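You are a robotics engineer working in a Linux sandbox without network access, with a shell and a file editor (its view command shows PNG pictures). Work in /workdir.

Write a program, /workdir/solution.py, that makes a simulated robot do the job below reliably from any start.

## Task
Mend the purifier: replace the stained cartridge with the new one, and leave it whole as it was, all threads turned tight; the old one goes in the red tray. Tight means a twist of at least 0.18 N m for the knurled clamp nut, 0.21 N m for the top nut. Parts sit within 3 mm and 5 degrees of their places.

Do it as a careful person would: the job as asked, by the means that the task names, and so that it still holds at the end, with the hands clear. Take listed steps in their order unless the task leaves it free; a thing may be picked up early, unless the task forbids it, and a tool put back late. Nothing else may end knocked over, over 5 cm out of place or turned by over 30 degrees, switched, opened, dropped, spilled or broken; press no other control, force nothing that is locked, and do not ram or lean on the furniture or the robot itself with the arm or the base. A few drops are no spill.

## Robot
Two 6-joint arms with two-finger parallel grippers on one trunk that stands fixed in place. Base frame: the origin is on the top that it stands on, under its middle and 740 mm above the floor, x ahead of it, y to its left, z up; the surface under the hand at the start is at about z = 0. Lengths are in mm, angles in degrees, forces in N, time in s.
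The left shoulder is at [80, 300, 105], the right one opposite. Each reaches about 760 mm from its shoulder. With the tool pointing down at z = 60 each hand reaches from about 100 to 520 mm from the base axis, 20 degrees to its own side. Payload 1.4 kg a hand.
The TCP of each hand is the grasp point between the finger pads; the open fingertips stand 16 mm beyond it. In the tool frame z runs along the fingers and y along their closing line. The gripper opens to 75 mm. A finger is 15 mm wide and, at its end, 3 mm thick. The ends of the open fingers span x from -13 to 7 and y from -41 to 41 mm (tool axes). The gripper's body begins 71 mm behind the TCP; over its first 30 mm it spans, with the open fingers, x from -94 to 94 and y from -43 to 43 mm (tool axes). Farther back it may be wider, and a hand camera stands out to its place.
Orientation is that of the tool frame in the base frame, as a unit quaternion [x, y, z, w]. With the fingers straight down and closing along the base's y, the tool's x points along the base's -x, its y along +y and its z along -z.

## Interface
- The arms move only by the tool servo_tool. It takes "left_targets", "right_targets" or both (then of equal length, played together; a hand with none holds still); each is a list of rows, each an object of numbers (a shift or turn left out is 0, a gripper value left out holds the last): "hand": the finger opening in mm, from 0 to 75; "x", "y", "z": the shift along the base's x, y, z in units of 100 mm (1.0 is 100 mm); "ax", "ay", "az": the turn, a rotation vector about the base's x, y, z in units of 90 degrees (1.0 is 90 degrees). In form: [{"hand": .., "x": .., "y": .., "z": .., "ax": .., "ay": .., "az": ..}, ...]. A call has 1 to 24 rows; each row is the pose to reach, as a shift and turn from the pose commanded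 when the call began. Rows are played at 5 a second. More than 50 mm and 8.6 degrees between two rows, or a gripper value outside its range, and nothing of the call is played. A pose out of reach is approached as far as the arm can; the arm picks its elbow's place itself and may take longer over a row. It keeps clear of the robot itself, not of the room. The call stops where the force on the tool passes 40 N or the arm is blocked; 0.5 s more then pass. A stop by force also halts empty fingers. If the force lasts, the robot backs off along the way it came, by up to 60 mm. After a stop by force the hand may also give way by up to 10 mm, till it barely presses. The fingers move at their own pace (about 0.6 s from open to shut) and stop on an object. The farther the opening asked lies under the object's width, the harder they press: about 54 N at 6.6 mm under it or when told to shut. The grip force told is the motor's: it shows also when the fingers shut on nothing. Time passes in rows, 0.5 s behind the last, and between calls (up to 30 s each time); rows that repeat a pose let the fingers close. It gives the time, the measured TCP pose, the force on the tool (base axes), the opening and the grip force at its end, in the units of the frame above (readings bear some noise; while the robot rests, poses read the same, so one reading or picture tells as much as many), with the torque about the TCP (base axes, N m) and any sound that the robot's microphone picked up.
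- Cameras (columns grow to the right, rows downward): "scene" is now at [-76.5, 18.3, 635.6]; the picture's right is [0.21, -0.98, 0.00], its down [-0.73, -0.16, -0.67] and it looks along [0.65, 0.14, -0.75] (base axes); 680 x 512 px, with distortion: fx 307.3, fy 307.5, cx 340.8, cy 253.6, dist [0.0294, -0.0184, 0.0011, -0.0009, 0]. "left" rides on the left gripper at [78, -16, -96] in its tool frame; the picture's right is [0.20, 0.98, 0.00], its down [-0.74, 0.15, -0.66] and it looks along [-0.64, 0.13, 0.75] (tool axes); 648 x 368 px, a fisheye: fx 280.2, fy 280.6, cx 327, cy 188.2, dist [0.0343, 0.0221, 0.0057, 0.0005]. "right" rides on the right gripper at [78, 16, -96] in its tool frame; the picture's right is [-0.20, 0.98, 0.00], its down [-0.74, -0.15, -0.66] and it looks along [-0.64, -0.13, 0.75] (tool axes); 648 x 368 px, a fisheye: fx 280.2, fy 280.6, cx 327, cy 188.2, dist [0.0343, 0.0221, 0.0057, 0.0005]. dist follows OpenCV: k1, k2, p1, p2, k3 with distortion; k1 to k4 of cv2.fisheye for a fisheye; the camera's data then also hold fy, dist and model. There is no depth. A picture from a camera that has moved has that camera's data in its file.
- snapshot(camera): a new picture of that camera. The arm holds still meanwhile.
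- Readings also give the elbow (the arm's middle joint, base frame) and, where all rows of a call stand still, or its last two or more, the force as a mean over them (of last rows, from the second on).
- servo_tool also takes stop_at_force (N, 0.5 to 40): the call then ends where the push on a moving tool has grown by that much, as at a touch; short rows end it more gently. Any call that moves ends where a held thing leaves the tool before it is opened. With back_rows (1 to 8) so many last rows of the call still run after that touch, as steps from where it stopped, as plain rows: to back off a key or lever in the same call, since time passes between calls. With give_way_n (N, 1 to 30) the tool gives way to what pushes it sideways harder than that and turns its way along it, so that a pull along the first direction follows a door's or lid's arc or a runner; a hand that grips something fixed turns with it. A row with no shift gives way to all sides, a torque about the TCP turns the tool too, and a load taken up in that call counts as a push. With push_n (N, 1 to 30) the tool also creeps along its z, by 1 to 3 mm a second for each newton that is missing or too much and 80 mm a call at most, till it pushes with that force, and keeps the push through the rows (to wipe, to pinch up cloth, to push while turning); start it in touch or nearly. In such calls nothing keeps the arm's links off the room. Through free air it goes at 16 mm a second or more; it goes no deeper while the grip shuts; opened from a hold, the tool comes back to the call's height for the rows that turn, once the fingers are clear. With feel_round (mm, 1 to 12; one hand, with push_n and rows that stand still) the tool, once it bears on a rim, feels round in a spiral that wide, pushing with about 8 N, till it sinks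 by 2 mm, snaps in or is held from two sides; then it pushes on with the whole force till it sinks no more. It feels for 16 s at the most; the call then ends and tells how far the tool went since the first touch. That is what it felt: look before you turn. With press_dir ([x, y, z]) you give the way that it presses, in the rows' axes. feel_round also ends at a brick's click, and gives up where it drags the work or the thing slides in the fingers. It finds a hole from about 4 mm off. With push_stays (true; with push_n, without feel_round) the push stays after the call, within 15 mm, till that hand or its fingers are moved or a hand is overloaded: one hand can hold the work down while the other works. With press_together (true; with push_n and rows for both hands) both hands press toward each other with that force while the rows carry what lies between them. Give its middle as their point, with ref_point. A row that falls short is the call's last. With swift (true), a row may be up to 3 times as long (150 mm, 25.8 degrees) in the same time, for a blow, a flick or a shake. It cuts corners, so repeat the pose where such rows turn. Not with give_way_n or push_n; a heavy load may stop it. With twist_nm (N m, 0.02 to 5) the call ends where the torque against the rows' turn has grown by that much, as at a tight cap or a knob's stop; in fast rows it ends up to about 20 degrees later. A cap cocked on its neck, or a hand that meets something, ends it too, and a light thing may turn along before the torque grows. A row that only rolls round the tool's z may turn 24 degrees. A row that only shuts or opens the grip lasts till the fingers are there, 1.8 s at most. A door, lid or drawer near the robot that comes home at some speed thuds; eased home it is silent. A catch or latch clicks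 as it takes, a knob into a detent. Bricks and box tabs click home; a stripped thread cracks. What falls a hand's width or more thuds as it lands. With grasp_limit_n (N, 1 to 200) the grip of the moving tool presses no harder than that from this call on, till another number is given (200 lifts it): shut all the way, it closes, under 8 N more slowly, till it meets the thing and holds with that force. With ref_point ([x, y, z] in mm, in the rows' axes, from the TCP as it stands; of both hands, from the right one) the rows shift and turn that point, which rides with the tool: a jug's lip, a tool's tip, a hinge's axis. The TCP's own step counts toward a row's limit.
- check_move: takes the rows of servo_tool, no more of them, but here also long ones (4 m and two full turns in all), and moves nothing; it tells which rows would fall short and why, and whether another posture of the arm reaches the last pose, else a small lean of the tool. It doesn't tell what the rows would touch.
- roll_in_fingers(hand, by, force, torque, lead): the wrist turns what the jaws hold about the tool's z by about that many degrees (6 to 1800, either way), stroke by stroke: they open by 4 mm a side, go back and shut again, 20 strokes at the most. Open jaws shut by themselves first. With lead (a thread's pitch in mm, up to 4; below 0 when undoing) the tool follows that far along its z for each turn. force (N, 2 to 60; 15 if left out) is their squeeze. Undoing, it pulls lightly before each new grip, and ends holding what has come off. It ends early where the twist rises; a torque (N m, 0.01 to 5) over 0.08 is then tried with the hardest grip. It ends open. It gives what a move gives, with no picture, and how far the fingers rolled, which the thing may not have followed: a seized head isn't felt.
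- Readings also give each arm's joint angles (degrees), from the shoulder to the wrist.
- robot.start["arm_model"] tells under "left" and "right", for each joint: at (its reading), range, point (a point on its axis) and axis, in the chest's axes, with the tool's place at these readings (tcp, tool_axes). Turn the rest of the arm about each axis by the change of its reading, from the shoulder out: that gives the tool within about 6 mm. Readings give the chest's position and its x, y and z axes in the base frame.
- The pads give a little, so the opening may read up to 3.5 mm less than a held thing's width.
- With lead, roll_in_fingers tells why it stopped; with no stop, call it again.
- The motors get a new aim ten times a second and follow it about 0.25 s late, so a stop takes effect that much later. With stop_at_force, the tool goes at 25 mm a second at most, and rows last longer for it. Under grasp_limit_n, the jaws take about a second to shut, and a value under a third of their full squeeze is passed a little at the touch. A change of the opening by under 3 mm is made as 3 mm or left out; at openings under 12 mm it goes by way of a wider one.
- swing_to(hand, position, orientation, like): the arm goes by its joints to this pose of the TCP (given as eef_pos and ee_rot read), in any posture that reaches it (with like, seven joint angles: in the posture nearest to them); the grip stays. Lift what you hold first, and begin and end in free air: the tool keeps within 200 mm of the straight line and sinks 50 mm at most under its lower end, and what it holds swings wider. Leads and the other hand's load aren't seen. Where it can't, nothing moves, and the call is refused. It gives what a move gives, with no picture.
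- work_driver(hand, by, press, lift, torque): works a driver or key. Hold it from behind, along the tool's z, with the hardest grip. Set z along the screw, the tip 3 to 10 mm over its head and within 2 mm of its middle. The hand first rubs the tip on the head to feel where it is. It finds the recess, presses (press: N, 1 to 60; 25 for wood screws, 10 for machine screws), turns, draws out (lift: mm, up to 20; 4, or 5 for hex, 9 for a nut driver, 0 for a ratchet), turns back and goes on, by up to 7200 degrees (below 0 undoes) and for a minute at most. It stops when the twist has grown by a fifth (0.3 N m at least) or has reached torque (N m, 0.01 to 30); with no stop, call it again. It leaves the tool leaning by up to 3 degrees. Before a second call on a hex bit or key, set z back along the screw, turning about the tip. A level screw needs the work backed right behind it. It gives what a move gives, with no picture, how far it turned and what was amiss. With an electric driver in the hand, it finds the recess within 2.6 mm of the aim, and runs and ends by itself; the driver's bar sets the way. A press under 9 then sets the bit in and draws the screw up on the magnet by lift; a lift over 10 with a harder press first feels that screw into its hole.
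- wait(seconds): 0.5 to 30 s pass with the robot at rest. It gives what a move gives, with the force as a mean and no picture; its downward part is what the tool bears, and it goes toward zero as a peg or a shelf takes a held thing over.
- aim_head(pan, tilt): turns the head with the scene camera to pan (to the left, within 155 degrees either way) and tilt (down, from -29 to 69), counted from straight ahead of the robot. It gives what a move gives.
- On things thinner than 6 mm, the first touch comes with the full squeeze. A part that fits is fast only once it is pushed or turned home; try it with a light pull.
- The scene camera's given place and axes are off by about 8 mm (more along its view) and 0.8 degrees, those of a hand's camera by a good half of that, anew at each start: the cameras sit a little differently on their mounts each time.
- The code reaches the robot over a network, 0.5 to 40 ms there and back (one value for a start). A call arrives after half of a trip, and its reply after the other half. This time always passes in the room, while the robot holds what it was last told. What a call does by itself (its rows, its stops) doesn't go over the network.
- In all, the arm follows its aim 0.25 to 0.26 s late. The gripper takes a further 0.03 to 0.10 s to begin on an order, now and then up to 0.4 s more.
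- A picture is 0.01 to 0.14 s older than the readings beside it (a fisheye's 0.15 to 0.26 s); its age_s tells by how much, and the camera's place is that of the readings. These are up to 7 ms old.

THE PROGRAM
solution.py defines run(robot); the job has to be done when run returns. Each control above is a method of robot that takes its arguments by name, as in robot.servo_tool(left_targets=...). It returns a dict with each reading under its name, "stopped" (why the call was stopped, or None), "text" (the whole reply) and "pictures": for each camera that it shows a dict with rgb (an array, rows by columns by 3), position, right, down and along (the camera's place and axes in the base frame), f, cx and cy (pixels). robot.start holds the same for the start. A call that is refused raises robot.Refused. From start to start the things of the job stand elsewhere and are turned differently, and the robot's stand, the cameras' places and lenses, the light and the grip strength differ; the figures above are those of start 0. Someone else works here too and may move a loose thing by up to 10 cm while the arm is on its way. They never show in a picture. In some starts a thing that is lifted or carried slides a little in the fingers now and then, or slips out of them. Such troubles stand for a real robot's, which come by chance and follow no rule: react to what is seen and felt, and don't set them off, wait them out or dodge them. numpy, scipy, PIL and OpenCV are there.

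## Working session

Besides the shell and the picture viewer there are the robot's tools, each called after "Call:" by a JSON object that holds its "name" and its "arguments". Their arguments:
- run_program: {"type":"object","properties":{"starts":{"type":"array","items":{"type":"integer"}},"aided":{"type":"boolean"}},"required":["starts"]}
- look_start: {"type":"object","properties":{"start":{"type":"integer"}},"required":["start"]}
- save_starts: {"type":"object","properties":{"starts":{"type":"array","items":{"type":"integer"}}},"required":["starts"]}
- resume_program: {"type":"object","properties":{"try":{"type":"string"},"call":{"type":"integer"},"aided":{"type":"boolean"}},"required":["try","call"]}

Start 0 reads:
clock: 0.0
left_eef_pos: [397.5, 296.7, 113.9]
left_ee_rot: [0.0, 1.0, -0.002, -0.011]
left_ft_force: [0.4, 0.0, 0.3]
left_ft_torque: [0.01, -0.01, 0.02]
left_gripper_width: 75.0
left_grip_force: 0.0
left_joint angles: [0.4, 25.7, 0.0, 75.7, 79.8, 89.8, 0.4]
left_elbow: [195.1, 299.1, 343.0]
right_eef_pos: [397.9, -296.9, 120.9]
right_ee_rot: [-0.001, 1.0, 0.002, -0.015]
right_ft_force: [-0.9, 0.1, -0.2]
right_ft_torque: [0.02, 0.0, 0.01]
right_gripper_width: 75.0
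right_grip_force: 0.1
right_joint angles: [0.4, 26.4, 0.0, 73.2, 82.1, 89.8, 0.3]
right_elbow: [197.1, -299.1, 342.1]
chest position: [0.0, 0.0, 105.0]
chest axes: [[1.0, 0.0, 0.0], [0.0, 1.0, 0.0], [0.0, 0.0, 1.0]]
head pan, tilt: [12.4, 48.3]
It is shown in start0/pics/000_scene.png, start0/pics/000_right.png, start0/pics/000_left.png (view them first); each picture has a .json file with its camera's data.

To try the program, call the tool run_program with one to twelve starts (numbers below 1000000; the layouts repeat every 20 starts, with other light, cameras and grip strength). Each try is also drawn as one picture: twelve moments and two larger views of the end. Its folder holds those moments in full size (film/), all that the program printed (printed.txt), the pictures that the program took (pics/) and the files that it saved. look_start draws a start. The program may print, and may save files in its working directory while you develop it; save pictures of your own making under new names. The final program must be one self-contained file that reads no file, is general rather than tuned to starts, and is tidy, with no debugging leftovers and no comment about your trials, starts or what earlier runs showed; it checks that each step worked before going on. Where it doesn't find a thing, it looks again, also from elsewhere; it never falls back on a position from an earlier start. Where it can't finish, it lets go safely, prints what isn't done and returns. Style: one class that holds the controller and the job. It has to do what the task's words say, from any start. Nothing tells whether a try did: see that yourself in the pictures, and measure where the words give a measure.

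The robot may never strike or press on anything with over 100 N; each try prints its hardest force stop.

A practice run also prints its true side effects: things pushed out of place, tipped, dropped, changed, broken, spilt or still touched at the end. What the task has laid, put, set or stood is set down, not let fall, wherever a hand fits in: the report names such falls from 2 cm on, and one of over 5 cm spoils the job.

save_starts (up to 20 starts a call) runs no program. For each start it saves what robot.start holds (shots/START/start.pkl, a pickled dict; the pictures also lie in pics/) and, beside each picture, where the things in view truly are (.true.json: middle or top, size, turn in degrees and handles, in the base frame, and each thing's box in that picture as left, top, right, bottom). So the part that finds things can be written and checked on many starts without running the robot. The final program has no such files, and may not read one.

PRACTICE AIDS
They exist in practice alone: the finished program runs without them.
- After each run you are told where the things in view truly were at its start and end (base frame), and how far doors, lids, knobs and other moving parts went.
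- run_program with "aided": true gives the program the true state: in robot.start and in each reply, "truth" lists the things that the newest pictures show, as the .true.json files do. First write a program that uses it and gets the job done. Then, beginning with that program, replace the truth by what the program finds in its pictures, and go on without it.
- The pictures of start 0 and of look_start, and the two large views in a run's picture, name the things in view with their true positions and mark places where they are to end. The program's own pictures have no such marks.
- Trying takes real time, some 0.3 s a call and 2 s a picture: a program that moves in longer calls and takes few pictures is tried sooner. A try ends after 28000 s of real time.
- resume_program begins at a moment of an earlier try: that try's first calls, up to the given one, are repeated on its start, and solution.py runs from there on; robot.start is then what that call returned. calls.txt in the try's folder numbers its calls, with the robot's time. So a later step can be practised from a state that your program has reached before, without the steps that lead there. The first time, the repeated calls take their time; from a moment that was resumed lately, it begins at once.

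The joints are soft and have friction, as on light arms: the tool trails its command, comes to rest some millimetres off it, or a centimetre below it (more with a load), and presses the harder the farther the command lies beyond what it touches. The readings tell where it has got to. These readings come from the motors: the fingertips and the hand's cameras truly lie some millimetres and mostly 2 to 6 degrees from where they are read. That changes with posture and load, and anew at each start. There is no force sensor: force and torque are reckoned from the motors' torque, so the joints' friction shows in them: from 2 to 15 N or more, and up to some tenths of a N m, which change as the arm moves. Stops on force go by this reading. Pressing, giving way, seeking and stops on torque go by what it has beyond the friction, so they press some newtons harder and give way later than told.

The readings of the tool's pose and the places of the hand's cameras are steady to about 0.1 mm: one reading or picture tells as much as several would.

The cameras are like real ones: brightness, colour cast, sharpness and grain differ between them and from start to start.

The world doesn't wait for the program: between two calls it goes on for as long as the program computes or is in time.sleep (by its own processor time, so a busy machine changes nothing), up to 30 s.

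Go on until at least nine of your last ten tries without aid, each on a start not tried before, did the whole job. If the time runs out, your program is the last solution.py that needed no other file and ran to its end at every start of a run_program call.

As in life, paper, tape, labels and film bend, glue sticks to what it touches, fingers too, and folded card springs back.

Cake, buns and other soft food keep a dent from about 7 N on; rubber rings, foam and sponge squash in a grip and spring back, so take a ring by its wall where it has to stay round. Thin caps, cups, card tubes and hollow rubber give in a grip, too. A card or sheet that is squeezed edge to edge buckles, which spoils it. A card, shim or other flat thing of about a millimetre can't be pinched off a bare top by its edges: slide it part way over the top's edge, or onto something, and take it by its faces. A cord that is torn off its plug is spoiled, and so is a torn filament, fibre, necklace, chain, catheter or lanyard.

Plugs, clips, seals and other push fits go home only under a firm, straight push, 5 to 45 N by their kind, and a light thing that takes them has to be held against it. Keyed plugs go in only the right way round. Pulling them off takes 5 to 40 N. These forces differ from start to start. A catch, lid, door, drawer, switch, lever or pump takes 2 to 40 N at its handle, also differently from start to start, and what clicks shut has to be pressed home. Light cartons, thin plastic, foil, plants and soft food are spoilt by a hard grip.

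```bash
cd /workdir; ls -laR . | head -50; cat start0/pics/*.json; nproc; free -g; python3 -c "import cv2, scipy, numpy; print(cv2.__version__, scipy.__version__, numpy.__version__)"; pip list 2>/dev/null
```

```text
.:
total 16
drwxr-xr-x  4 agent agent 4096 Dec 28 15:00 .
drwxr-xr-x 22 root  root  4096 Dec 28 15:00 ..
drwxr-xr-x  2 agent agent 4096 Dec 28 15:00 pics
drwxr-xr-x  3 agent agent 4096 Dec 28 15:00 start0

./pics:
total 8
drwxr-xr-x 2 agent agent 4096 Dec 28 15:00 .
drwxr-xr-x 4 agent agent 4096 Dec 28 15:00 ..

./start0:
total 12
drwxr-xr-x 3 agent agent 4096 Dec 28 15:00 .
drwxr-xr-x 4 agent agent 4096 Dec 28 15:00 ..
drwxr-xr-x 2 agent agent 4096 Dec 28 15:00 pics

./start0/pics:
total 1148
drwxr-xr-x 2 agent agent   4096 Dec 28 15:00 .
drwxr-xr-x 3 agent agent   4096 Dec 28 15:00 ..
-rw-r--r-- 1 agent agent    269 Jan  1  1970 000_left.json
-rw-r--r-- 1 agent agent 333363 Jan  1  1970 000_left.png
-rw-r--r-- 1 agent agent    273 Jan  1  1970 000_right.json
-rw-r--r-- 1 agent agent 300235 Jan  1  1970 000_right.png
-rw-r--r-- 1 agent agent    273 Jan  1  1970 000_scene.json
-rw-r--r-- 1 agent agent 512367 Jan  1  1970 000_scene.png
{"position": [321.0, 281.4, 211.6], "right": [-0.2033, 0.9791, 0.001], "down": [0.7523, 0.1556, 0.6401], "along": [0.6266, 0.1309, -0.7683], "f": 280.2, "cx": 327.0, "cy": 188.2, "fy": 280.6, "dist": [0.0343, 0.0221, 0.0057, 0.0005], "model": "fisheye", "age_s": 0.219}{"position": [322.2, -280.2, 219.0], "right": [0.2002, 0.9798, -0.0034], "down": [0.7582, -0.1527, 0.6338], "along": [0.6205, -0.1294, -0.7735], "f": 280.2, "cx": 327.0, "cy": 188.2, "fy": 280.6, "dist": [0.0343, 0.0221, 0.0057, 0.0005], "model": "fisheye", "age_s": 0.233}{"position": [-76.5, 18.3, 635.6], "right": [0.2145, -0.9767, 0.0], "down": [-0.7294, -0.1602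, -0.6651], "along": [0.6496, 0.1427, -0.7468], "f": 307.3, "cx": 340.8, "cy": 253.6, "fy": 307.5, "dist": [0.0294, -0.0184, 0.0011, -0.0009, 0], "model": "radial", "age_s": 0.043}2
               total        used        free      shared  buff/cache   available
Mem:               3           0           3           0           0           3
Swap:              0           0           0
4.12.0 1.16.1 2.3.5
```

View /workdir/start0/pics/000_scene.png

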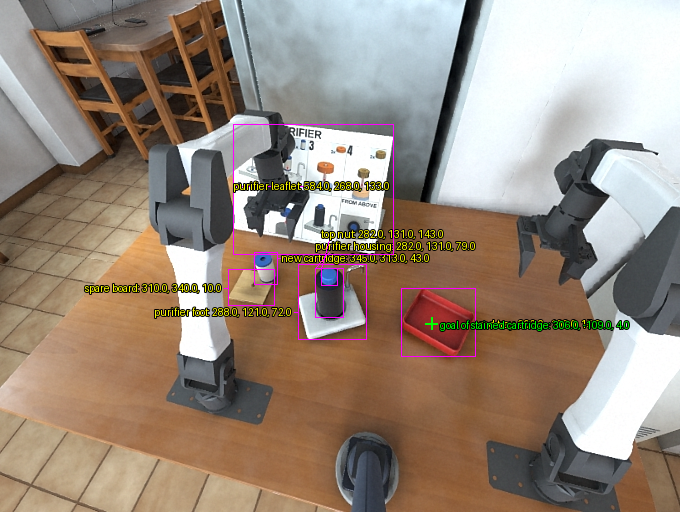

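View /workdir/start0/pics/000_right.png

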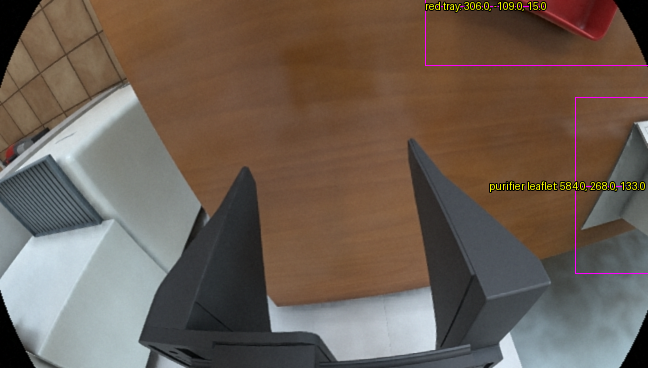

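View /workdir/start0/pics/000_left.png

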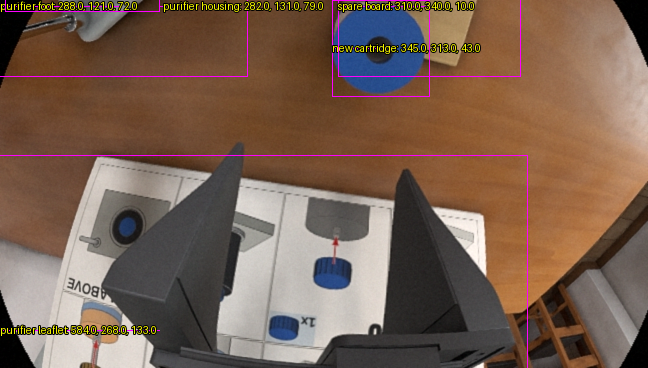

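Call:
{"name": "save_starts", "arguments": {"starts": [0,1,2,3,4,5,6,7,8,9,10,11,12,13,14,15,16,17,18,19]}}

```text
shots/0: start.pkl, pics/000_scene.true.json, pics/000_right.true.json, pics/000_left.true.json
shots/1: start.pkl, pics/000_scene.true.json, pics/000_right.true.json, pics/000_left.true.json
shots/2: start.pkl, pics/000_scene.true.json, pics/000_right.true.json, pics/000_left.true.json
shots/3: start.pkl, pics/000_scene.true.json, pics/000_right.true.json, pics/000_left.true.json
shots/4: start.pkl, pics/000_scene.true.json, pics/000_right.true.json, pics/000_left.true.json
shots/5: start.pkl, pics/000_scene.true.json, pics/000_right.true.json, pics/000_left.true.json
shots/6: start.pkl, pics/000_scene.true.json, pics/000_right.true.json, pics/000_left.true.json
shots/7: start.pkl, pics/000_scene.true.json, pics/000_right.true.json, pics/000_left.true.json
shots/8: start.pkl, pics/000_scene.true.json, pics/000_right.true.json, pics/000_left.true.json
shots/9: start.pkl, pics/000_scene.true.json, pics/000_right.true.json, pics/000_left.true.json
shots/10: start.pkl, pics/000_scene.true.json, pics/000_right.true.json, pics/000_left.true.json
shots/11: start.pkl, pics/000_scene.true.json, pics/000_right.true.json, pics/000_left.true.json
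shots/12: start.pkl, pics/000_scene.true.json, pics/000_right.true.json, pics/000_left.true.json
shots/13: start.pkl, pics/000_scene.true.json, pics/000_right.true.json, pics/000_left.true.json
shots/14: start.pkl, pics/000_scene.true.json, pics/000_right.true.json, pics/000_left.true.json
shots/15: start.pkl, pics/000_scene.true.json, pics/000_right.true.json, pics/000_left.true.json
shots/16: start.pkl, pics/000_scene.true.json, pics/000_right.true.json, pics/000_left.true.json
shots/17: start.pkl, pics/000_scene.true.json, pics/000_right.true.json, pics/000_left.true.json
shots/18: start.pkl, pics/000_scene.true.json, pics/000_right.true.json, pics/000_left.true.json
shots/19: start.pkl, pics/000_scene.true.json, pics/000_right.true.json, pics/000_left.true.json
```

Call:
{"name": "look_start", "arguments": {"start": 1}}

```text
clock: 0.0
left_eef_pos: [396.1, 297.2, 113.4]
left_ee_rot: [0.0, 1.0, 0.0, -0.014]
left_ft_force: [0.9, 0.1, 0.4]
left_ft_torque: [0.01, 0.01, -0.02]
left_gripper_width: 74.9
left_grip_force: 0.0
left_joint angles: [0.4, 25.8, 0.0, 75.8, 80.1, 90.0, 0.4]
left_elbow: [195.1, 299.0, 342.8]
right_eef_pos: [398.0, -296.8, 120.4]
right_ee_rot: [0.0, 1.0, 0.002, -0.015]
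right_ft_force: [0.2, -0.1, 0.1]
right_ft_torque: [-0.01, 0.02, -0.01]
right_gripper_width: 74.9
right_grip_force: 0.1
right_joint angles: [0.4, 26.4, 0.0, 73.3, 81.9, 89.8, 0.4]
right_elbow: [196.9, -299.0, 341.1]
chest position: [0.0, 0.0, 104.9]
chest axes: [[1.0, 0.0, 0.0], [0.0, 1.0, 0.0], [0.0, 0.0, 1.0]]
head pan, tilt: [-0.3, 57.7]
pictures: runs/002_start1/pics/000_scene.png, runs/002_start1/pics/000_right.png, runs/002_start1/pics/000_left.png
```

```bash
cd /workdir; cat shots/0/pics/000_scene.true.json; echo; python3 -c "
import pickle
d=pickle.load(open('shots/0/start.pkl','rb'))
for k,v in d.items():
    if k=='pictures':
        for c,p in v.items(): print(c,{a:(b if a!='rgb' else b.shape) for a,b in p.items()})
    else: print(k,repr(v))
"; ls shots/0/pics
```

```text
{"time_s": 0.0, "things": [{"name": "purifier foot", "centre": [288.0, 121.0, 72.0], "size": [160.0, 110.0, 144.0], "yaw": -60.0, "tilt": 0, "foot_top_z": [0.0, 144.0], "box": [298, 264, 366, 339]}, {"name": "new cartridge", "centre": [345.0, 313.0, 43.0], "size": [42.0, 42.0, 70.0], "yaw": 16.0, "tilt": 0, "foot_top_z": [8.0, 78.0], "box": [254, 252, 277, 284]}, {"name": "purifier housing", "centre": [282.0, 131.0, 79.0], "size": [58.0, 58.0, 110.0], "yaw": -60.0, "tilt": 0, "foot_top_z": [24.0, 134.0], "box": [315, 268, 343, 317]}, {"name": "top nut", "centre": [282.0, 131.0, 143.0], "size": [32.0, 32.0, 18.0], "yaw": -60.0, "tilt": 0, "foot_top_z": [134.0, 152.0], "box": [321, 268, 337, 285]}, {"name": "scrap", "top": [306.0, -109.0, 4.0], "size": [124.0, 104.0], "yaw": -112.0}, {"name": "spare board", "centre": [310.0, 340.0, 10.0], "size": [90.0, 90.0, 20.0], "yaw": -90.0, "tilt": 0, "foot_top_z": [0.0, 20.0], "box": [228, 269, 274, 305]}, {"name": "purifier leaflet", "centre": [584.0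, 268.0, 133.0], "size": [420.0, 193.0, 265.0], "yaw": -92.0, "tilt": 0, "foot_top_z": [0.0, 265.0], "box": [233, 124, 393, 254]}, {"name": "red tray", "centre": [306.0, -109.0, 15.0], "size": [130.0, 110.0, 30.0], "yaw": -112.0, "tilt": 0, "foot_top_z": [0.0, 30.0], "box": [401, 288, 475, 356]}]}
stopped None
text 'clock: 0.0\nleft_eef_pos: [397.5, 296.7, 113.9]\nleft_ee_rot: [0.0, 1.0, -0.002, -0.011]\nleft_ft_force: [0.4, 0.0, 0.3]\nleft_ft_torque: [0.01, -0.01, 0.02]\nleft_gripper_width: 75.0\nleft_grip_force: 0.0\nleft_joint angles: [0.4, 25.7, 0.0, 75.7, 79.8, 89.8, 0.4]\nleft_elbow: [195.1, 299.1, 343.0]\nright_eef_pos: [397.9, -296.9, 120.9]\nright_ee_rot: [-0.001, 1.0, 0.002, -0.015]\nright_ft_force: [-0.9, 0.1, -0.2]\nright_ft_torque: [0.02, 0.0, 0.01]\nright_gripper_width: 75.0\nright_grip_force: 0.1\nright_joint angles: [0.4, 26.4, 0.0, 73.2, 82.1, 89.8, 0.3]\nright_elbow: [197.1, -299.1, 342.1]\nchest position: [0.0, 0.0, 105.0]\nchest axes: [[1.0, 0.0, 0.0], [0.0, 1.0, 0.0], [0.0, 0.0, 1.0]]\nhead pan, tilt: [12.4, 48.3]'
clock 0.0
left_eef_pos [397.5, 296.7, 113.9]
left_ee_rot [0.0, 1.0, -0.002, -0.011]
left_ft_force [0.4, 0.0, 0.3]
left_ft_torque [0.01, -0.01, 0.02]
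left_gripper_width 75.0
left_grip_force 0.0
left_joint angles [0.4, 25.7, 0.0, 75.7, 79.8, 89.8, 0.4]
left_elbow [195.1, 299.1, 343.0]
right_eef_pos [397.9, -296.9, 120.9]
right_ee_rot [-0.001, 1.0, 0.002, -0.015]
right_ft_force [-0.9, 0.1, -0.2]
right_ft_torque [0.02, 0.0, 0.01]
right_gripper_width 75.0
right_grip_force 0.1
right_joint angles [0.4, 26.4, 0.0, 73.2, 82.1, 89.8, 0.3]
right_elbow [197.1, -299.1, 342.1]
chest position [0.0, 0.0, 105.0]
chest axes [[1.0, 0.0, 0.0], [0.0, 1.0, 0.0], [0.0, 0.0, 1.0]]
head pan, tilt [12.4, 48.3]
scene {'position': array([-76.5,  18.3, 635.6]), 'right': array([ 0.2145, -0.9767,  0.    ]), 'down': array([-0.7294, -0.1602, -0.6651]), 'along': array([ 0.6496,  0.1427, -0.7468]), 'f': 307.3, 'cx': 340.8, 'cy': 253.6, 'fy': 307.5, 'dist': array([ 0.0294, -0.0184,  0.0011, -0.0009,  0.    ]), 'model': 'radial', 'age_s': 0.043, 'rgb': (512, 680, 3)}
right {'position': array([ 322.2, -280.2,  219. ]), 'right': array([ 0.2002,  0.9798, -0.0034]), 'down': array([ 0.7582, -0.1527,  0.6338]), 'along': array([ 0.6205, -0.1294, -0.7735]), 'f': 280.2, 'cx': 327.0, 'cy': 188.2, 'fy': 280.6, 'dist': array([0.0343, 0.0221, 0.0057, 0.0005]), 'model': 'fisheye', 'age_s': 0.233, 'rgb': (368, 648, 3)}
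left {'position': array([321. , 281.4, 211.6]), 'right': array([-0.2033,  0.9791,  0.001 ]), 'down': array([0.7523, 0.1556, 0.6401]), 'along': array([ 0.6266,  0.1309, -0.7683]), 'f': 280.2, 'cx': 327.0, 'cy': 188.2, 'fy': 280.6, 'dist': array([0.0343, 0.0221, 0.0057, 0.0005]), 'model': 'fisheye', 'age_s': 0.219, 'rgb': (368, 648, 3)}
arm_model {'left': {'at': [0.42, 25.71, 0.01, 75.69, 79.79, 89.81, 0.4], 'range': [[-148.0, 173.0], [-88.0, 118.0], [0.0, 0.0], [2.0, 175.0], [-88.0, 88.0], [2.0, 178.0], [-118.0, 118.0]], 'point': [[60.0, 300.0, -40.9], [80.0, 299.8, 0.0], [80.0, 299.8, 0.0], [194.5, 299.0, 237.9], [446.6, 297.1, 248.3], [484.5, 296.9, 173.5], [444.3, 297.0, 139.0]], 'axis': [[0.0, 0.0, -1.0], [0.0074, 1.0, 0.0], [0.0, 0.0, 0.0], [0.0074, 1.0, 0.0], [0.0074, 1.0, 0.0], [0.9998, -0.0074, -0.0208], [0.0208, 0.0032, 0.9998]], 'slides': [False, False, False, False, False, False, False], 'tcp': [397.6, 296.6, 8.9], 'tool_axes': [[-0.9998, 0.0004, 0.0208], [0.0003, 1.0, -0.0032], [-0.0208, -0.0032, -0.9998]]}, 'right': {'at': [0.4, 26.36, 0.0, 73.24, 82.06, 89.83, 0.32], 'range': [[-148.0, 173.0], [-88.0, 118.0], [0.0, 0.0], [2.0, 175.0], [-88.0, 88.0], [2.0, 178.0], [-118.0, 118.0]], 'point': [[60.0, -300.0, -40.9], [80.0, -299.8, 0.0], [80.0, -299.8, 0.0], [197.2, -299.0, 236.6], [448.8, -297.3, 254.9], [486.1, -297.0, 179.8], [445.6, -297.2, 145.6]], 'axis': [[0.0, 0.0, 1.0], [-0.007, 1.0, 0.0], [0.0, 0.0, 0.0], [-0.007, 1.0, 0.0], [-0.007, 1.0, 0.0], [-0.9996, -0.007, 0.0291], [-0.0291, 0.0027, -0.9996]], 'slides': [False, False, False, False, False, False, False], 'tcp': [397.8, -296.9, 16.0], 'tool_axes': [[-0.9996, -0.0014, 0.0291], [-0.0013, 1.0, 0.0028], [-0.0291, 0.0027, -0.9996]]}}
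000_left.json
000_left.png
000_left.true.json
000_right.json
000_right.png
000_right.true.json
000_scene.json
000_scene.png
000_scene.true.json
```

View /workdir/runs/002_start1/pics/000_scene.png

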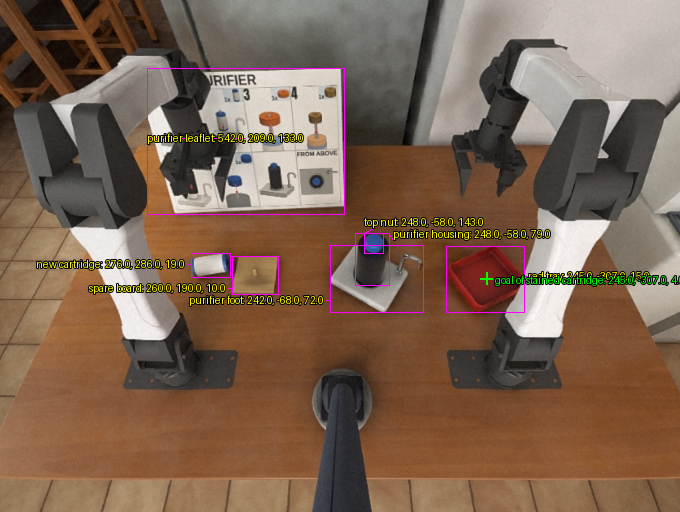

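```bash
cd /workdir; python3 -c "
import json,pickle
for s in range(20):
    d=json.load(open(f'shots/{s}/pics/000_scene.true.json'))
    st=pickle.load(open(f'shots/{s}/start.pkl','rb'))
    print('---',s, st['head pan, tilt'], st['pictures']['scene']['position'], st['pictures']['scene']['f'], st['left_eef_pos'], st['right_eef_pos'], st['chest position'])
    for t in d['things']:
        print('   ',t['name'],t.get('centre',t.get('top')),t['size'],t['yaw'],t.get('tilt'),t.get('foot_top_z'))
"
python3 -c "
import cv2,numpy as np
for k in range(0,20,4):
    ims=[cv2.imread(f'/workdir/shots/{s}/pics/000_scene.png') for s in range(k,k+4)]
    cv2.imwrite(f'/workdir/pics/m{k}.png',np.vstack([np.hstack(ims[:2]),np.hstack(ims[2:])]))
"
```

```text
--- 0 [12.4, 48.3] [-76.5  18.3 635.6] 307.3 [397.5, 296.7, 113.9] [397.9, -296.9, 120.9] [0.0, 0.0, 105.0]
    purifier foot [288.0, 121.0, 72.0] [160.0, 110.0, 144.0] -60.0 0 [0.0, 144.0]
    new cartridge [345.0, 313.0, 43.0] [42.0, 42.0, 70.0] 16.0 0 [8.0, 78.0]
    purifier housing [282.0, 131.0, 79.0] [58.0, 58.0, 110.0] -60.0 0 [24.0, 134.0]
    top nut [282.0, 131.0, 143.0] [32.0, 32.0, 18.0] -60.0 0 [134.0, 152.0]
    scrap [306.0, -109.0, 4.0] [124.0, 104.0] -112.0 None None
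    spare board [310.0, 340.0, 10.0] [90.0, 90.0, 20.0] -90.0 0 [0.0, 20.0]
    purifier leaflet [584.0, 268.0, 133.0] [420.0, 193.0, 265.0] -92.0 0 [0.0, 265.0]
    red tray [306.0, -109.0, 15.0] [130.0, 110.0, 30.0] -112.0 0 [0.0, 30.0]
--- 1 [-0.3, 57.7] [-8.160e+01 -3.000e-01  6.167e+02] 328.8 [396.1, 297.2, 113.4] [398.0, -296.8, 120.4] [0.0, 0.0, 104.9]
    purifier foot [242.0, -68.0, 72.0] [160.0, 110.0, 144.0] -122.0 0 [0.0, 144.0]
    new cartridge [276.0, 286.0, 19.0] [42.0, 42.0, 70.0] -169.0 90 [-8.0, 47.0]
    purifier housing [248.0, -58.0, 79.0] [58.0, 58.0, 110.0] -122.0 0 [24.0, 134.0]
    top nut [248.0, -58.0, 143.0] [32.0, 32.0, 18.0] -122.0 0 [134.0, 152.0]
    scrap [245.0, -307.0, 4.0] [124.0, 104.0] -64.0 None None
    purifier leaflet [542.0, 209.0, 133.0] [420.0, 193.0, 265.0] -87.0 0 [0.0, 265.0]
    red tray [245.0, -307.0, 15.0] [130.0, 110.0, 30.0] -64.0 0 [0.0, 30.0]
    spare board [260.0, 190.0, 10.0] [90.0, 90.0, 20.0] -90.0 0 [0.0, 20.0]
--- 2 [-11.1, 49.1] [-76.9 -16.3 634.4] 273.8 [396.7, 296.3, 106.0] [398.3, -297.1, 118.0] [-0.3, 0.1, 104.9]
    purifier foot [243.0, 77.0, 72.0] [160.0, 110.0, 144.0] -132.0 0 [0.0, 144.0]
    new cartridge [331.0, 277.0, 43.0] [42.0, 42.0, 70.0] -117.0 0 [8.0, 78.0]
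    purifier housing [251.0, 86.0, 79.0] [58.0, 58.0, 110.0] -132.0 0 [24.0, 134.0]
    top nut [251.0, 86.0, 143.0] [32.0, 32.0, 18.0] -132.0 0 [134.0, 152.0]
    scrap [304.0, -193.0, 4.0] [124.0, 104.0] -63.0 None None
    spare board [310.0, 240.0, 10.0] [90.0, 90.0, 20.0] -90.0 0 [0.0, 20.0]
    red tray [304.0, -193.0, 15.0] [130.0, 110.0, 30.0] -63.0 0 [0.0, 30.0]
    purifier leaflet [603.0, 161.0, 133.0] [420.0, 193.0, 265.0] -85.0 0 [0.0, 265.0]
--- 3 [0.8, 55.3] [-82.3   1.1 625.5] 289.6 [396.8, 296.8, 114.0] [397.4, -297.1, 121.4] [-0.0, -0.1, 105.0]
    purifier foot [191.0, 89.0, 72.0] [160.0, 110.0, 144.0] -99.0 0 [0.0, 144.0]
    new cartridge [404.0, 274.0, 19.0] [42.0, 42.0, 70.0] 93.0 90 [-8.0, 47.0]
    purifier housing [193.0, 101.0, 79.0] [58.0, 58.0, 110.0] -99.0 0 [24.0, 134.0]
    top nut [193.0, 101.0, 143.0] [32.0, 32.0, 18.0] -99.0 0 [134.0, 152.0]
    scrap [306.0, -205.0, 4.0] [124.0, 104.0] -68.0 None None
    spare board [310.0, 240.0, 10.0] [90.0, 90.0, 20.0] -90.0 0 [0.0, 20.0]
    red tray [306.0, -205.0, 15.0] [130.0, 110.0, 30.0] -68.0 0 [0.0, 30.0]
    purifier leaflet [599.0, 234.0, 133.0] [420.0, 193.0, 265.0] -85.0 0 [0.0, 265.0]
--- 4 [-10.6, 46.7] [-74.4 -15.9 638. ] 316.3 [396.0, 296.9, 105.3] [398.6, -296.0, 122.2] [0.0, -0.1, 104.9]
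    purifier foot [372.0, -52.0, 72.0] [160.0, 110.0, 144.0] -64.0 0 [0.0, 144.0]
    new cartridge [327.0, 158.0, 43.0] [42.0, 42.0, 70.0] 100.0 0 [8.0, 78.0]
    purifier housing [367.0, -41.0, 79.0] [58.0, 58.0, 110.0] -64.0 0 [24.0, 134.0]
    top nut [367.0, -41.0, 143.0] [32.0, 32.0, 18.0] -64.0 0 [134.0, 152.0]
    scrap [306.0, -307.0, 4.0] [124.0, 104.0] -91.0 None None
    red tray [306.0, -307.0, 15.0] [130.0, 110.0, 30.0] -91.0 0 [0.0, 30.0]
    spare board [310.0, 190.0, 10.0] [90.0, 90.0, 20.0] -90.0 0 [0.0, 20.0]
    purifier leaflet [583.0, 167.0, 133.0] [420.0, 193.0, 265.0] -90.0 0 [0.0, 265.0]
--- 5 [18.6, 61.9] [-94.2  22.1 617.1] 353.6 [398.3, 296.7, 113.4] [398.0, -296.0, 120.4] [0.1, -0.2, 104.7]
    purifier foot [347.0, 128.0, 72.0] [160.0, 110.0, 144.0] -77.0 0 [0.0, 144.0]
    new cartridge [296.0, 394.0, 43.0] [42.0, 42.0, 70.0] -64.0 0 [8.0, 78.0]
    purifier housing [344.0, 140.0, 79.0] [58.0, 58.0, 110.0] -77.0 0 [24.0, 134.0]
    top nut [344.0, 140.0, 143.0] [32.0, 32.0, 18.0] -77.0 0 [134.0, 152.0]
    scrap [250.0, -129.0, 4.0] [124.0, 104.0] -73.0 None None
    purifier leaflet [555.0, 336.0, 133.0] [420.0, 193.0, 265.0] -93.0 0 [0.0, 265.0]
    spare board [260.0, 390.0, 10.0] [90.0, 90.0, 20.0] -90.0 0 [0.0, 20.0]
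    red tray [250.0, -129.0, 15.0] [130.0, 110.0, 30.0] -73.0 0 [0.0, 30.0]
--- 6 [6.6, 61.8] [-90.9   8.  617.2] 309.7 [398.1, 296.5, 146.2] [398.0, -296.5, 119.7] [-0.0, 0.0, 105.0]
    purifier foot [196.0, 102.0, 72.0] [160.0, 110.0, 144.0] -63.0 0 [0.0, 144.0]
    new cartridge [233.0, 316.0, 43.0] [42.0, 42.0, 70.0] 71.0 0 [8.0, 78.0]
    purifier housing [191.0, 113.0, 79.0] [58.0, 58.0, 110.0] -63.0 0 [24.0, 134.0]
    top nut [191.0, 113.0, 143.0] [32.0, 32.0, 18.0] -63.0 0 [134.0, 152.0]
    scrap [219.0, -164.0, 4.0] [124.0, 104.0] -113.0 None None
    purifier leaflet [488.0, 324.0, 133.0] [420.0, 193.0, 265.0] -94.0 0 [0.0, 265.0]
    spare board [210.0, 340.0, 10.0] [90.0, 90.0, 20.0] -90.0 0 [0.0, 20.0]
    red tray [219.0, -164.0, 15.0] [130.0, 110.0, 30.0] -113.0 0 [0.0, 30.0]
--- 7 [2.5, 54.2] [-81.    3.4 627.1] 307.1 [397.3, 297.6, 113.6] [397.9, -296.8, 120.7] [-0.1, 0.2, 104.9]
    purifier foot [323.0, -17.0, 72.0] [160.0, 110.0, 144.0] -115.0 0 [0.0, 144.0]
    new cartridge [280.0, 232.0, 43.0] [42.0, 42.0, 70.0] 62.0 0 [8.0, 78.0]
    purifier housing [328.0, -7.0, 79.0] [58.0, 58.0, 110.0] -115.0 0 [24.0, 134.0]
    top nut [328.0, -7.0, 143.0] [32.0, 32.0, 18.0] -115.0 0 [134.0, 152.0]
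    scrap [246.0, -261.0, 4.0] [124.0, 104.0] -78.0 None None
    red tray [246.0, -261.0, 15.0] [130.0, 110.0, 30.0] -78.0 0 [0.0, 30.0]
    spare board [260.0, 190.0, 10.0] [90.0, 90.0, 20.0] -90.0 0 [0.0, 20.0]
    purifier leaflet [550.0, 27.0, 133.0] [420.0, 193.0, 265.0] -83.0 0 [0.0, 265.0]
--- 8 [15.8, 57.2] [-87.3  20.5 623.1] 280.6 [397.1, 296.4, 118.3] [398.1, -296.1, 125.1] [-0.1, -0.0, 105.1]
    purifier foot [400.0, 132.0, 72.0] [160.0, 110.0, 144.0] -91.0 0 [0.0, 144.0]
    new cartridge [327.0, 438.0, 19.0] [42.0, 42.0, 70.0] 17.0 90 [-8.0, 47.0]
    purifier housing [400.0, 144.0, 79.0] [58.0, 58.0, 110.0] -91.0 0 [24.0, 134.0]
    top nut [400.0, 144.0, 143.0] [32.0, 32.0, 18.0] -91.0 0 [134.0, 152.0]
    scrap [296.0, -116.0, 4.0] [124.0, 104.0] -88.0 None None
    spare board [310.0, 340.0, 10.0] [90.0, 90.0, 20.0] -90.0 0 [0.0, 20.0]
    purifier leaflet [607.0, 230.0, 133.0] [420.0, 193.0, 265.0] -93.0 0 [0.0, 265.0]
    red tray [296.0, -116.0, 15.0] [130.0, 110.0, 30.0] -88.0 0 [0.0, 30.0]
--- 9 [-14.7, 56.7] [-86.5 -19.3 623.7] 321.6 [397.0, 296.9, 130.7] [398.0, -297.0, 120.9] [-0.0, -0.0, 105.1]
    purifier foot [156.0, -28.0, 72.0] [160.0, 110.0, 144.0] -80.0 0 [0.0, 144.0]
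    new cartridge [240.0, 153.0, 43.0] [42.0, 42.0, 70.0] -125.0 0 [8.0, 78.0]
    purifier housing [154.0, -16.0, 79.0] [58.0, 58.0, 110.0] -80.0 0 [24.0, 134.0]
    top nut [154.0, -16.0, 143.0] [32.0, 32.0, 18.0] -80.0 0 [134.0, 152.0]
    scrap [217.0, -327.0, 4.0] [124.0, 104.0] -99.0 None None
    purifier leaflet [494.0, 151.0, 133.0] [420.0, 193.0, 265.0] -89.0 0 [0.0, 265.0]
    red tray [217.0, -327.0, 15.0] [130.0, 110.0, 30.0] -99.0 0 [0.0, 30.0]
    spare board [210.0, 190.0, 10.0] [90.0, 90.0, 20.0] -90.0 0 [0.0, 20.0]
--- 10 [14.0, 55.3] [-84.5  18.8 625.7] 295.3 [397.9, 296.7, 106.3] [398.0, -296.9, 120.3] [-0.0, -0.0, 105.1]
    purifier foot [399.0, 112.0, 72.0] [160.0, 110.0, 144.0] -90.0 0 [0.0, 144.0]
    new cartridge [310.0, 340.0, 43.0] [42.0, 42.0, 70.0] -90.0 0 [8.0, 78.0]
    purifier housing [399.0, 125.0, 79.0] [58.0, 58.0, 110.0] -90.0 0 [24.0, 134.0]
    top nut [399.0, 125.0, 143.0] [32.0, 32.0, 18.0] -90.0 0 [134.0, 152.0]
    scrap [317.0, -77.0, 4.0] [124.0, 104.0] -104.0 None None
    spare board [310.0, 340.0, 10.0] [90.0, 90.0, 20.0] -90.0 0 [0.0, 20.0]
    purifier leaflet [591.0, 157.0, 133.0] [420.0, 193.0, 265.0] -95.0 0 [0.0, 265.0]
    red tray [317.0, -77.0, 15.0] [130.0, 110.0, 30.0] -104.0 0 [0.0, 30.0]
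--- 11 [4.4, 59.4] [-87.6   5.5 620.2] 310.2 [397.5, 296.4, 113.7] [397.6, -296.9, 120.6] [-0.0, 0.0, 105.0]
    purifier foot [145.0, 84.0, 72.0] [160.0, 110.0, 144.0] -61.0 0 [0.0, 144.0]
    new cartridge [260.0, 290.0, 43.0] [42.0, 42.0, 70.0] -90.0 0 [8.0, 78.0]
    purifier housing [139.0, 95.0, 79.0] [58.0, 58.0, 110.0] -61.0 0 [24.0, 134.0]
    top nut [139.0, 95.0, 143.0] [32.0, 32.0, 18.0] -61.0 0 [134.0, 152.0]
    scrap [260.0, -195.0, 4.0] [124.0, 104.0] -66.0 None None
    spare board [260.0, 290.0, 10.0] [90.0, 90.0, 20.0] -90.0 0 [0.0, 20.0]
    purifier leaflet [556.0, 207.0, 133.0] [420.0, 193.0, 265.0] -90.0 0 [0.0, 265.0]
    red tray [260.0, -195.0, 15.0] [130.0, 110.0, 30.0] -66.0 0 [0.0, 30.0]
--- 12 [9.7, 54.2] [-82.1  13.3 627.1] 326.9 [397.1, 296.6, 114.2] [397.7, -296.8, 121.1] [0.0, 0.1, 105.1]
    purifier foot [190.0, 67.0, 72.0] [160.0, 110.0, 144.0] -61.0 0 [0.0, 144.0]
    new cartridge [312.0, 241.0, 19.0] [42.0, 42.0, 70.0] 9.0 90 [-8.0, 47.0]
    purifier housing [184.0, 78.0, 79.0] [58.0, 58.0, 110.0] -61.0 0 [24.0, 134.0]
    top nut [184.0, 78.0, 143.0] [32.0, 32.0, 18.0] -61.0 0 [134.0, 152.0]
    scrap [266.0, -175.0, 4.0] [124.0, 104.0] -96.0 None None
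    purifier leaflet [534.0, 241.0, 133.0] [420.0, 193.0, 265.0] -88.0 0 [0.0, 265.0]
    spare board [260.0, 340.0, 10.0] [90.0, 90.0, 20.0] -90.0 0 [0.0, 20.0]
    red tray [266.0, -175.0, 15.0] [130.0, 110.0, 30.0] -96.0 0 [0.0, 30.0]
--- 13 [-3.7, 58.0] [-85.7  -4.9 622. ] 323.1 [395.3, 296.7, 115.2] [397.3, -297.0, 121.2] [-0.1, -0.1, 105.0]
    purifier foot [257.0, -50.0, 72.0] [160.0, 110.0, 144.0] -124.0 0 [0.0, 144.0]
    new cartridge [369.0, 187.0, 19.0] [42.0, 42.0, 70.0] -88.0 90 [-8.0, 47.0]
    purifier housing [264.0, -39.0, 79.0] [58.0, 58.0, 110.0] -124.0 0 [24.0, 134.0]
    top nut [264.0, -39.0, 143.0] [32.0, 32.0, 18.0] -124.0 0 [134.0, 152.0]
    scrap [267.0, -262.0, 4.0] [124.0, 104.0] -87.0 None None
    red tray [267.0, -262.0, 15.0] [130.0, 110.0, 30.0] -87.0 0 [0.0, 30.0]
    purifier leaflet [524.0, 151.0, 133.0] [420.0, 193.0, 265.0] -86.0 0 [0.0, 265.0]
    spare board [260.0, 190.0, 10.0] [90.0, 90.0, 20.0] -90.0 0 [0.0, 20.0]
--- 14 [-16.7, 61.0] [-92.5 -20.2 618.2] 307.1 [396.2, 296.9, 113.9] [397.6, -297.0, 121.1] [-0.1, -0.1, 105.1]
    purifier foot [320.0, -82.0, 72.0] [160.0, 110.0, 144.0] -126.0 0 [0.0, 144.0]
    new cartridge [356.0, 204.0, 19.0] [42.0, 42.0, 70.0] -86.0 90 [-8.0, 47.0]
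    purifier housing [327.0, -72.0, 79.0] [58.0, 58.0, 110.0] -126.0 0 [24.0, 134.0]
    top nut [327.0, -72.0, 143.0] [32.0, 32.0, 18.0] -126.0 0 [134.0, 152.0]
    scrap [253.0, -294.0, 4.0] [124.0, 104.0] -89.0 None None
    red tray [253.0, -294.0, 15.0] [130.0, 110.0, 30.0] -89.0 0 [0.0, 30.0]
    spare board [260.0, 190.0, 10.0] [90.0, 90.0, 20.0] -90.0 0 [0.0, 20.0]
    purifier leaflet [552.0, 147.0, 133.0] [420.0, 193.0, 265.0] -85.0 0 [0.0, 265.0]
--- 15 [-3.8, 55.6] [-82.8  -5.2 625.2] 305.2 [398.8, 296.9, 118.2] [397.5, -297.6, 120.5] [-0.2, -0.2, 104.9]
    purifier foot [286.0, -47.0, 72.0] [160.0, 110.0, 144.0] -115.0 0 [0.0, 144.0]
    new cartridge [286.0, 157.0, 43.0] [42.0, 42.0, 70.0] -79.0 0 [8.0, 78.0]
    purifier housing [292.0, -36.0, 79.0] [58.0, 58.0, 110.0] -115.0 0 [24.0, 134.0]
    top nut [292.0, -36.0, 143.0] [32.0, 32.0, 18.0] -115.0 0 [134.0, 152.0]
    scrap [250.0, -278.0, 4.0] [124.0, 104.0] -104.0 None None
    red tray [250.0, -278.0, 15.0] [130.0, 110.0, 30.0] -104.0 0 [0.0, 30.0]
    spare board [260.0, 190.0, 10.0] [90.0, 90.0, 20.0] -90.0 0 [0.0, 20.0]
    purifier leaflet [550.0, 86.0, 133.0] [420.0, 193.0, 265.0] -87.0 0 [0.0, 265.0]
--- 16 [-23.2, 65.6] [-100.9  -25.3  612.9] 286.0 [397.6, 297.0, 125.0] [398.2, -296.9, 120.1] [0.1, -0.1, 105.0]
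    purifier foot [178.0, -76.0, 72.0] [160.0, 110.0, 144.0] -70.0 0 [0.0, 144.0]
    new cartridge [242.0, 142.0, 43.0] [42.0, 42.0, 70.0] 81.0 0 [8.0, 78.0]
    purifier housing [174.0, -65.0, 79.0] [58.0, 58.0, 110.0] -70.0 0 [24.0, 134.0]
    top nut [174.0, -65.0, 143.0] [32.0, 32.0, 18.0] -70.0 0 [134.0, 152.0]
    scrap [216.0, -354.0, 4.0] [124.0, 104.0] -63.0 None None
    red tray [216.0, -354.0, 15.0] [130.0, 110.0, 30.0] -63.0 0 [0.0, 30.0]
    purifier leaflet [478.0, 64.0, 133.0] [420.0, 193.0, 265.0] -94.0 0 [0.0, 265.0]
    spare board [210.0, 140.0, 10.0] [90.0, 90.0, 20.0] -90.0 0 [0.0, 20.0]
--- 17 [-1.3, 44.1] [-70.5  -2.1 642. ] 313.2 [397.6, 296.4, 123.6] [399.0, -296.6, 125.8] [0.2, 0.1, 105.1]
    purifier foot [346.0, 142.0, 72.0] [160.0, 110.0, 144.0] -94.0 0 [0.0, 144.0]
    new cartridge [423.0, 392.0, 19.0] [42.0, 42.0, 70.0] 142.0 90 [-8.0, 47.0]
    purifier housing [347.0, 154.0, 79.0] [58.0, 58.0, 110.0] -94.0 0 [24.0, 134.0]
    top nut [347.0, 154.0, 143.0] [32.0, 32.0, 18.0] -94.0 0 [134.0, 152.0]
    scrap [314.0, -175.0, 4.0] [124.0, 104.0] -59.0 None None
    spare board [310.0, 340.0, 10.0] [90.0, 90.0, 20.0] -90.0 0 [0.0, 20.0]
    purifier leaflet [574.0, 262.0, 133.0] [420.0, 193.0, 265.0] -103.0 0 [0.0, 265.0]
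    red tray [314.0, -175.0, 15.0] [130.0, 110.0, 30.0] -59.0 0 [0.0, 30.0]
--- 18 [-1.8, 51.1] [-77.5  -2.7 631.6] 279.9 [398.2, 297.3, 113.7] [398.4, -297.1, 120.5] [-0.1, 0.0, 104.8]
    purifier foot [275.0, 26.0, 72.0] [160.0, 110.0, 144.0] -126.0 0 [0.0, 144.0]
    new cartridge [310.0, 190.0, 43.0] [42.0, 42.0, 70.0] -90.0 0 [8.0, 78.0]
    purifier housing [282.0, 36.0, 79.0] [58.0, 58.0, 110.0] -126.0 0 [24.0, 134.0]
    top nut [282.0, 36.0, 143.0] [32.0, 32.0, 18.0] -126.0 0 [134.0, 152.0]
    scrap [301.0, -314.0, 4.0] [124.0, 104.0] -99.0 None None
    red tray [301.0, -314.0, 15.0] [130.0, 110.0, 30.0] -99.0 0 [0.0, 30.0]
    spare board [310.0, 190.0, 10.0] [90.0, 90.0, 20.0] -90.0 0 [0.0, 20.0]
    purifier leaflet [588.0, 41.0, 133.0] [420.0, 193.0, 265.0] -96.0 0 [0.0, 265.0]
--- 19 [3.0, 60.3] [-88.6   3.7 619.1] 357.2 [396.9, 297.1, 107.0] [397.8, -296.6, 121.2] [0.0, 0.1, 105.0]
    purifier foot [214.0, 42.0, 72.0] [160.0, 110.0, 144.0] -64.0 0 [0.0, 144.0]
    new cartridge [332.0, 209.0, 43.0] [42.0, 42.0, 70.0] -54.0 0 [8.0, 78.0]
    purifier housing [209.0, 53.0, 79.0] [58.0, 58.0, 110.0] -64.0 0 [24.0, 134.0]
    top nut [209.0, 53.0, 143.0] [32.0, 32.0, 18.0] -64.0 0 [134.0, 152.0]
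    scrap [304.0, -185.0, 4.0] [124.0, 104.0] -64.0 None None
    spare board [310.0, 240.0, 10.0] [90.0, 90.0, 20.0] -90.0 0 [0.0, 20.0]
    red tray [304.0, -185.0, 15.0] [130.0, 110.0, 30.0] -64.0 0 [0.0, 30.0]
    purifier leaflet [610.0, 116.0, 133.0] [420.0, 193.0, 265.0] -92.0 0 [0.0, 265.0]
```

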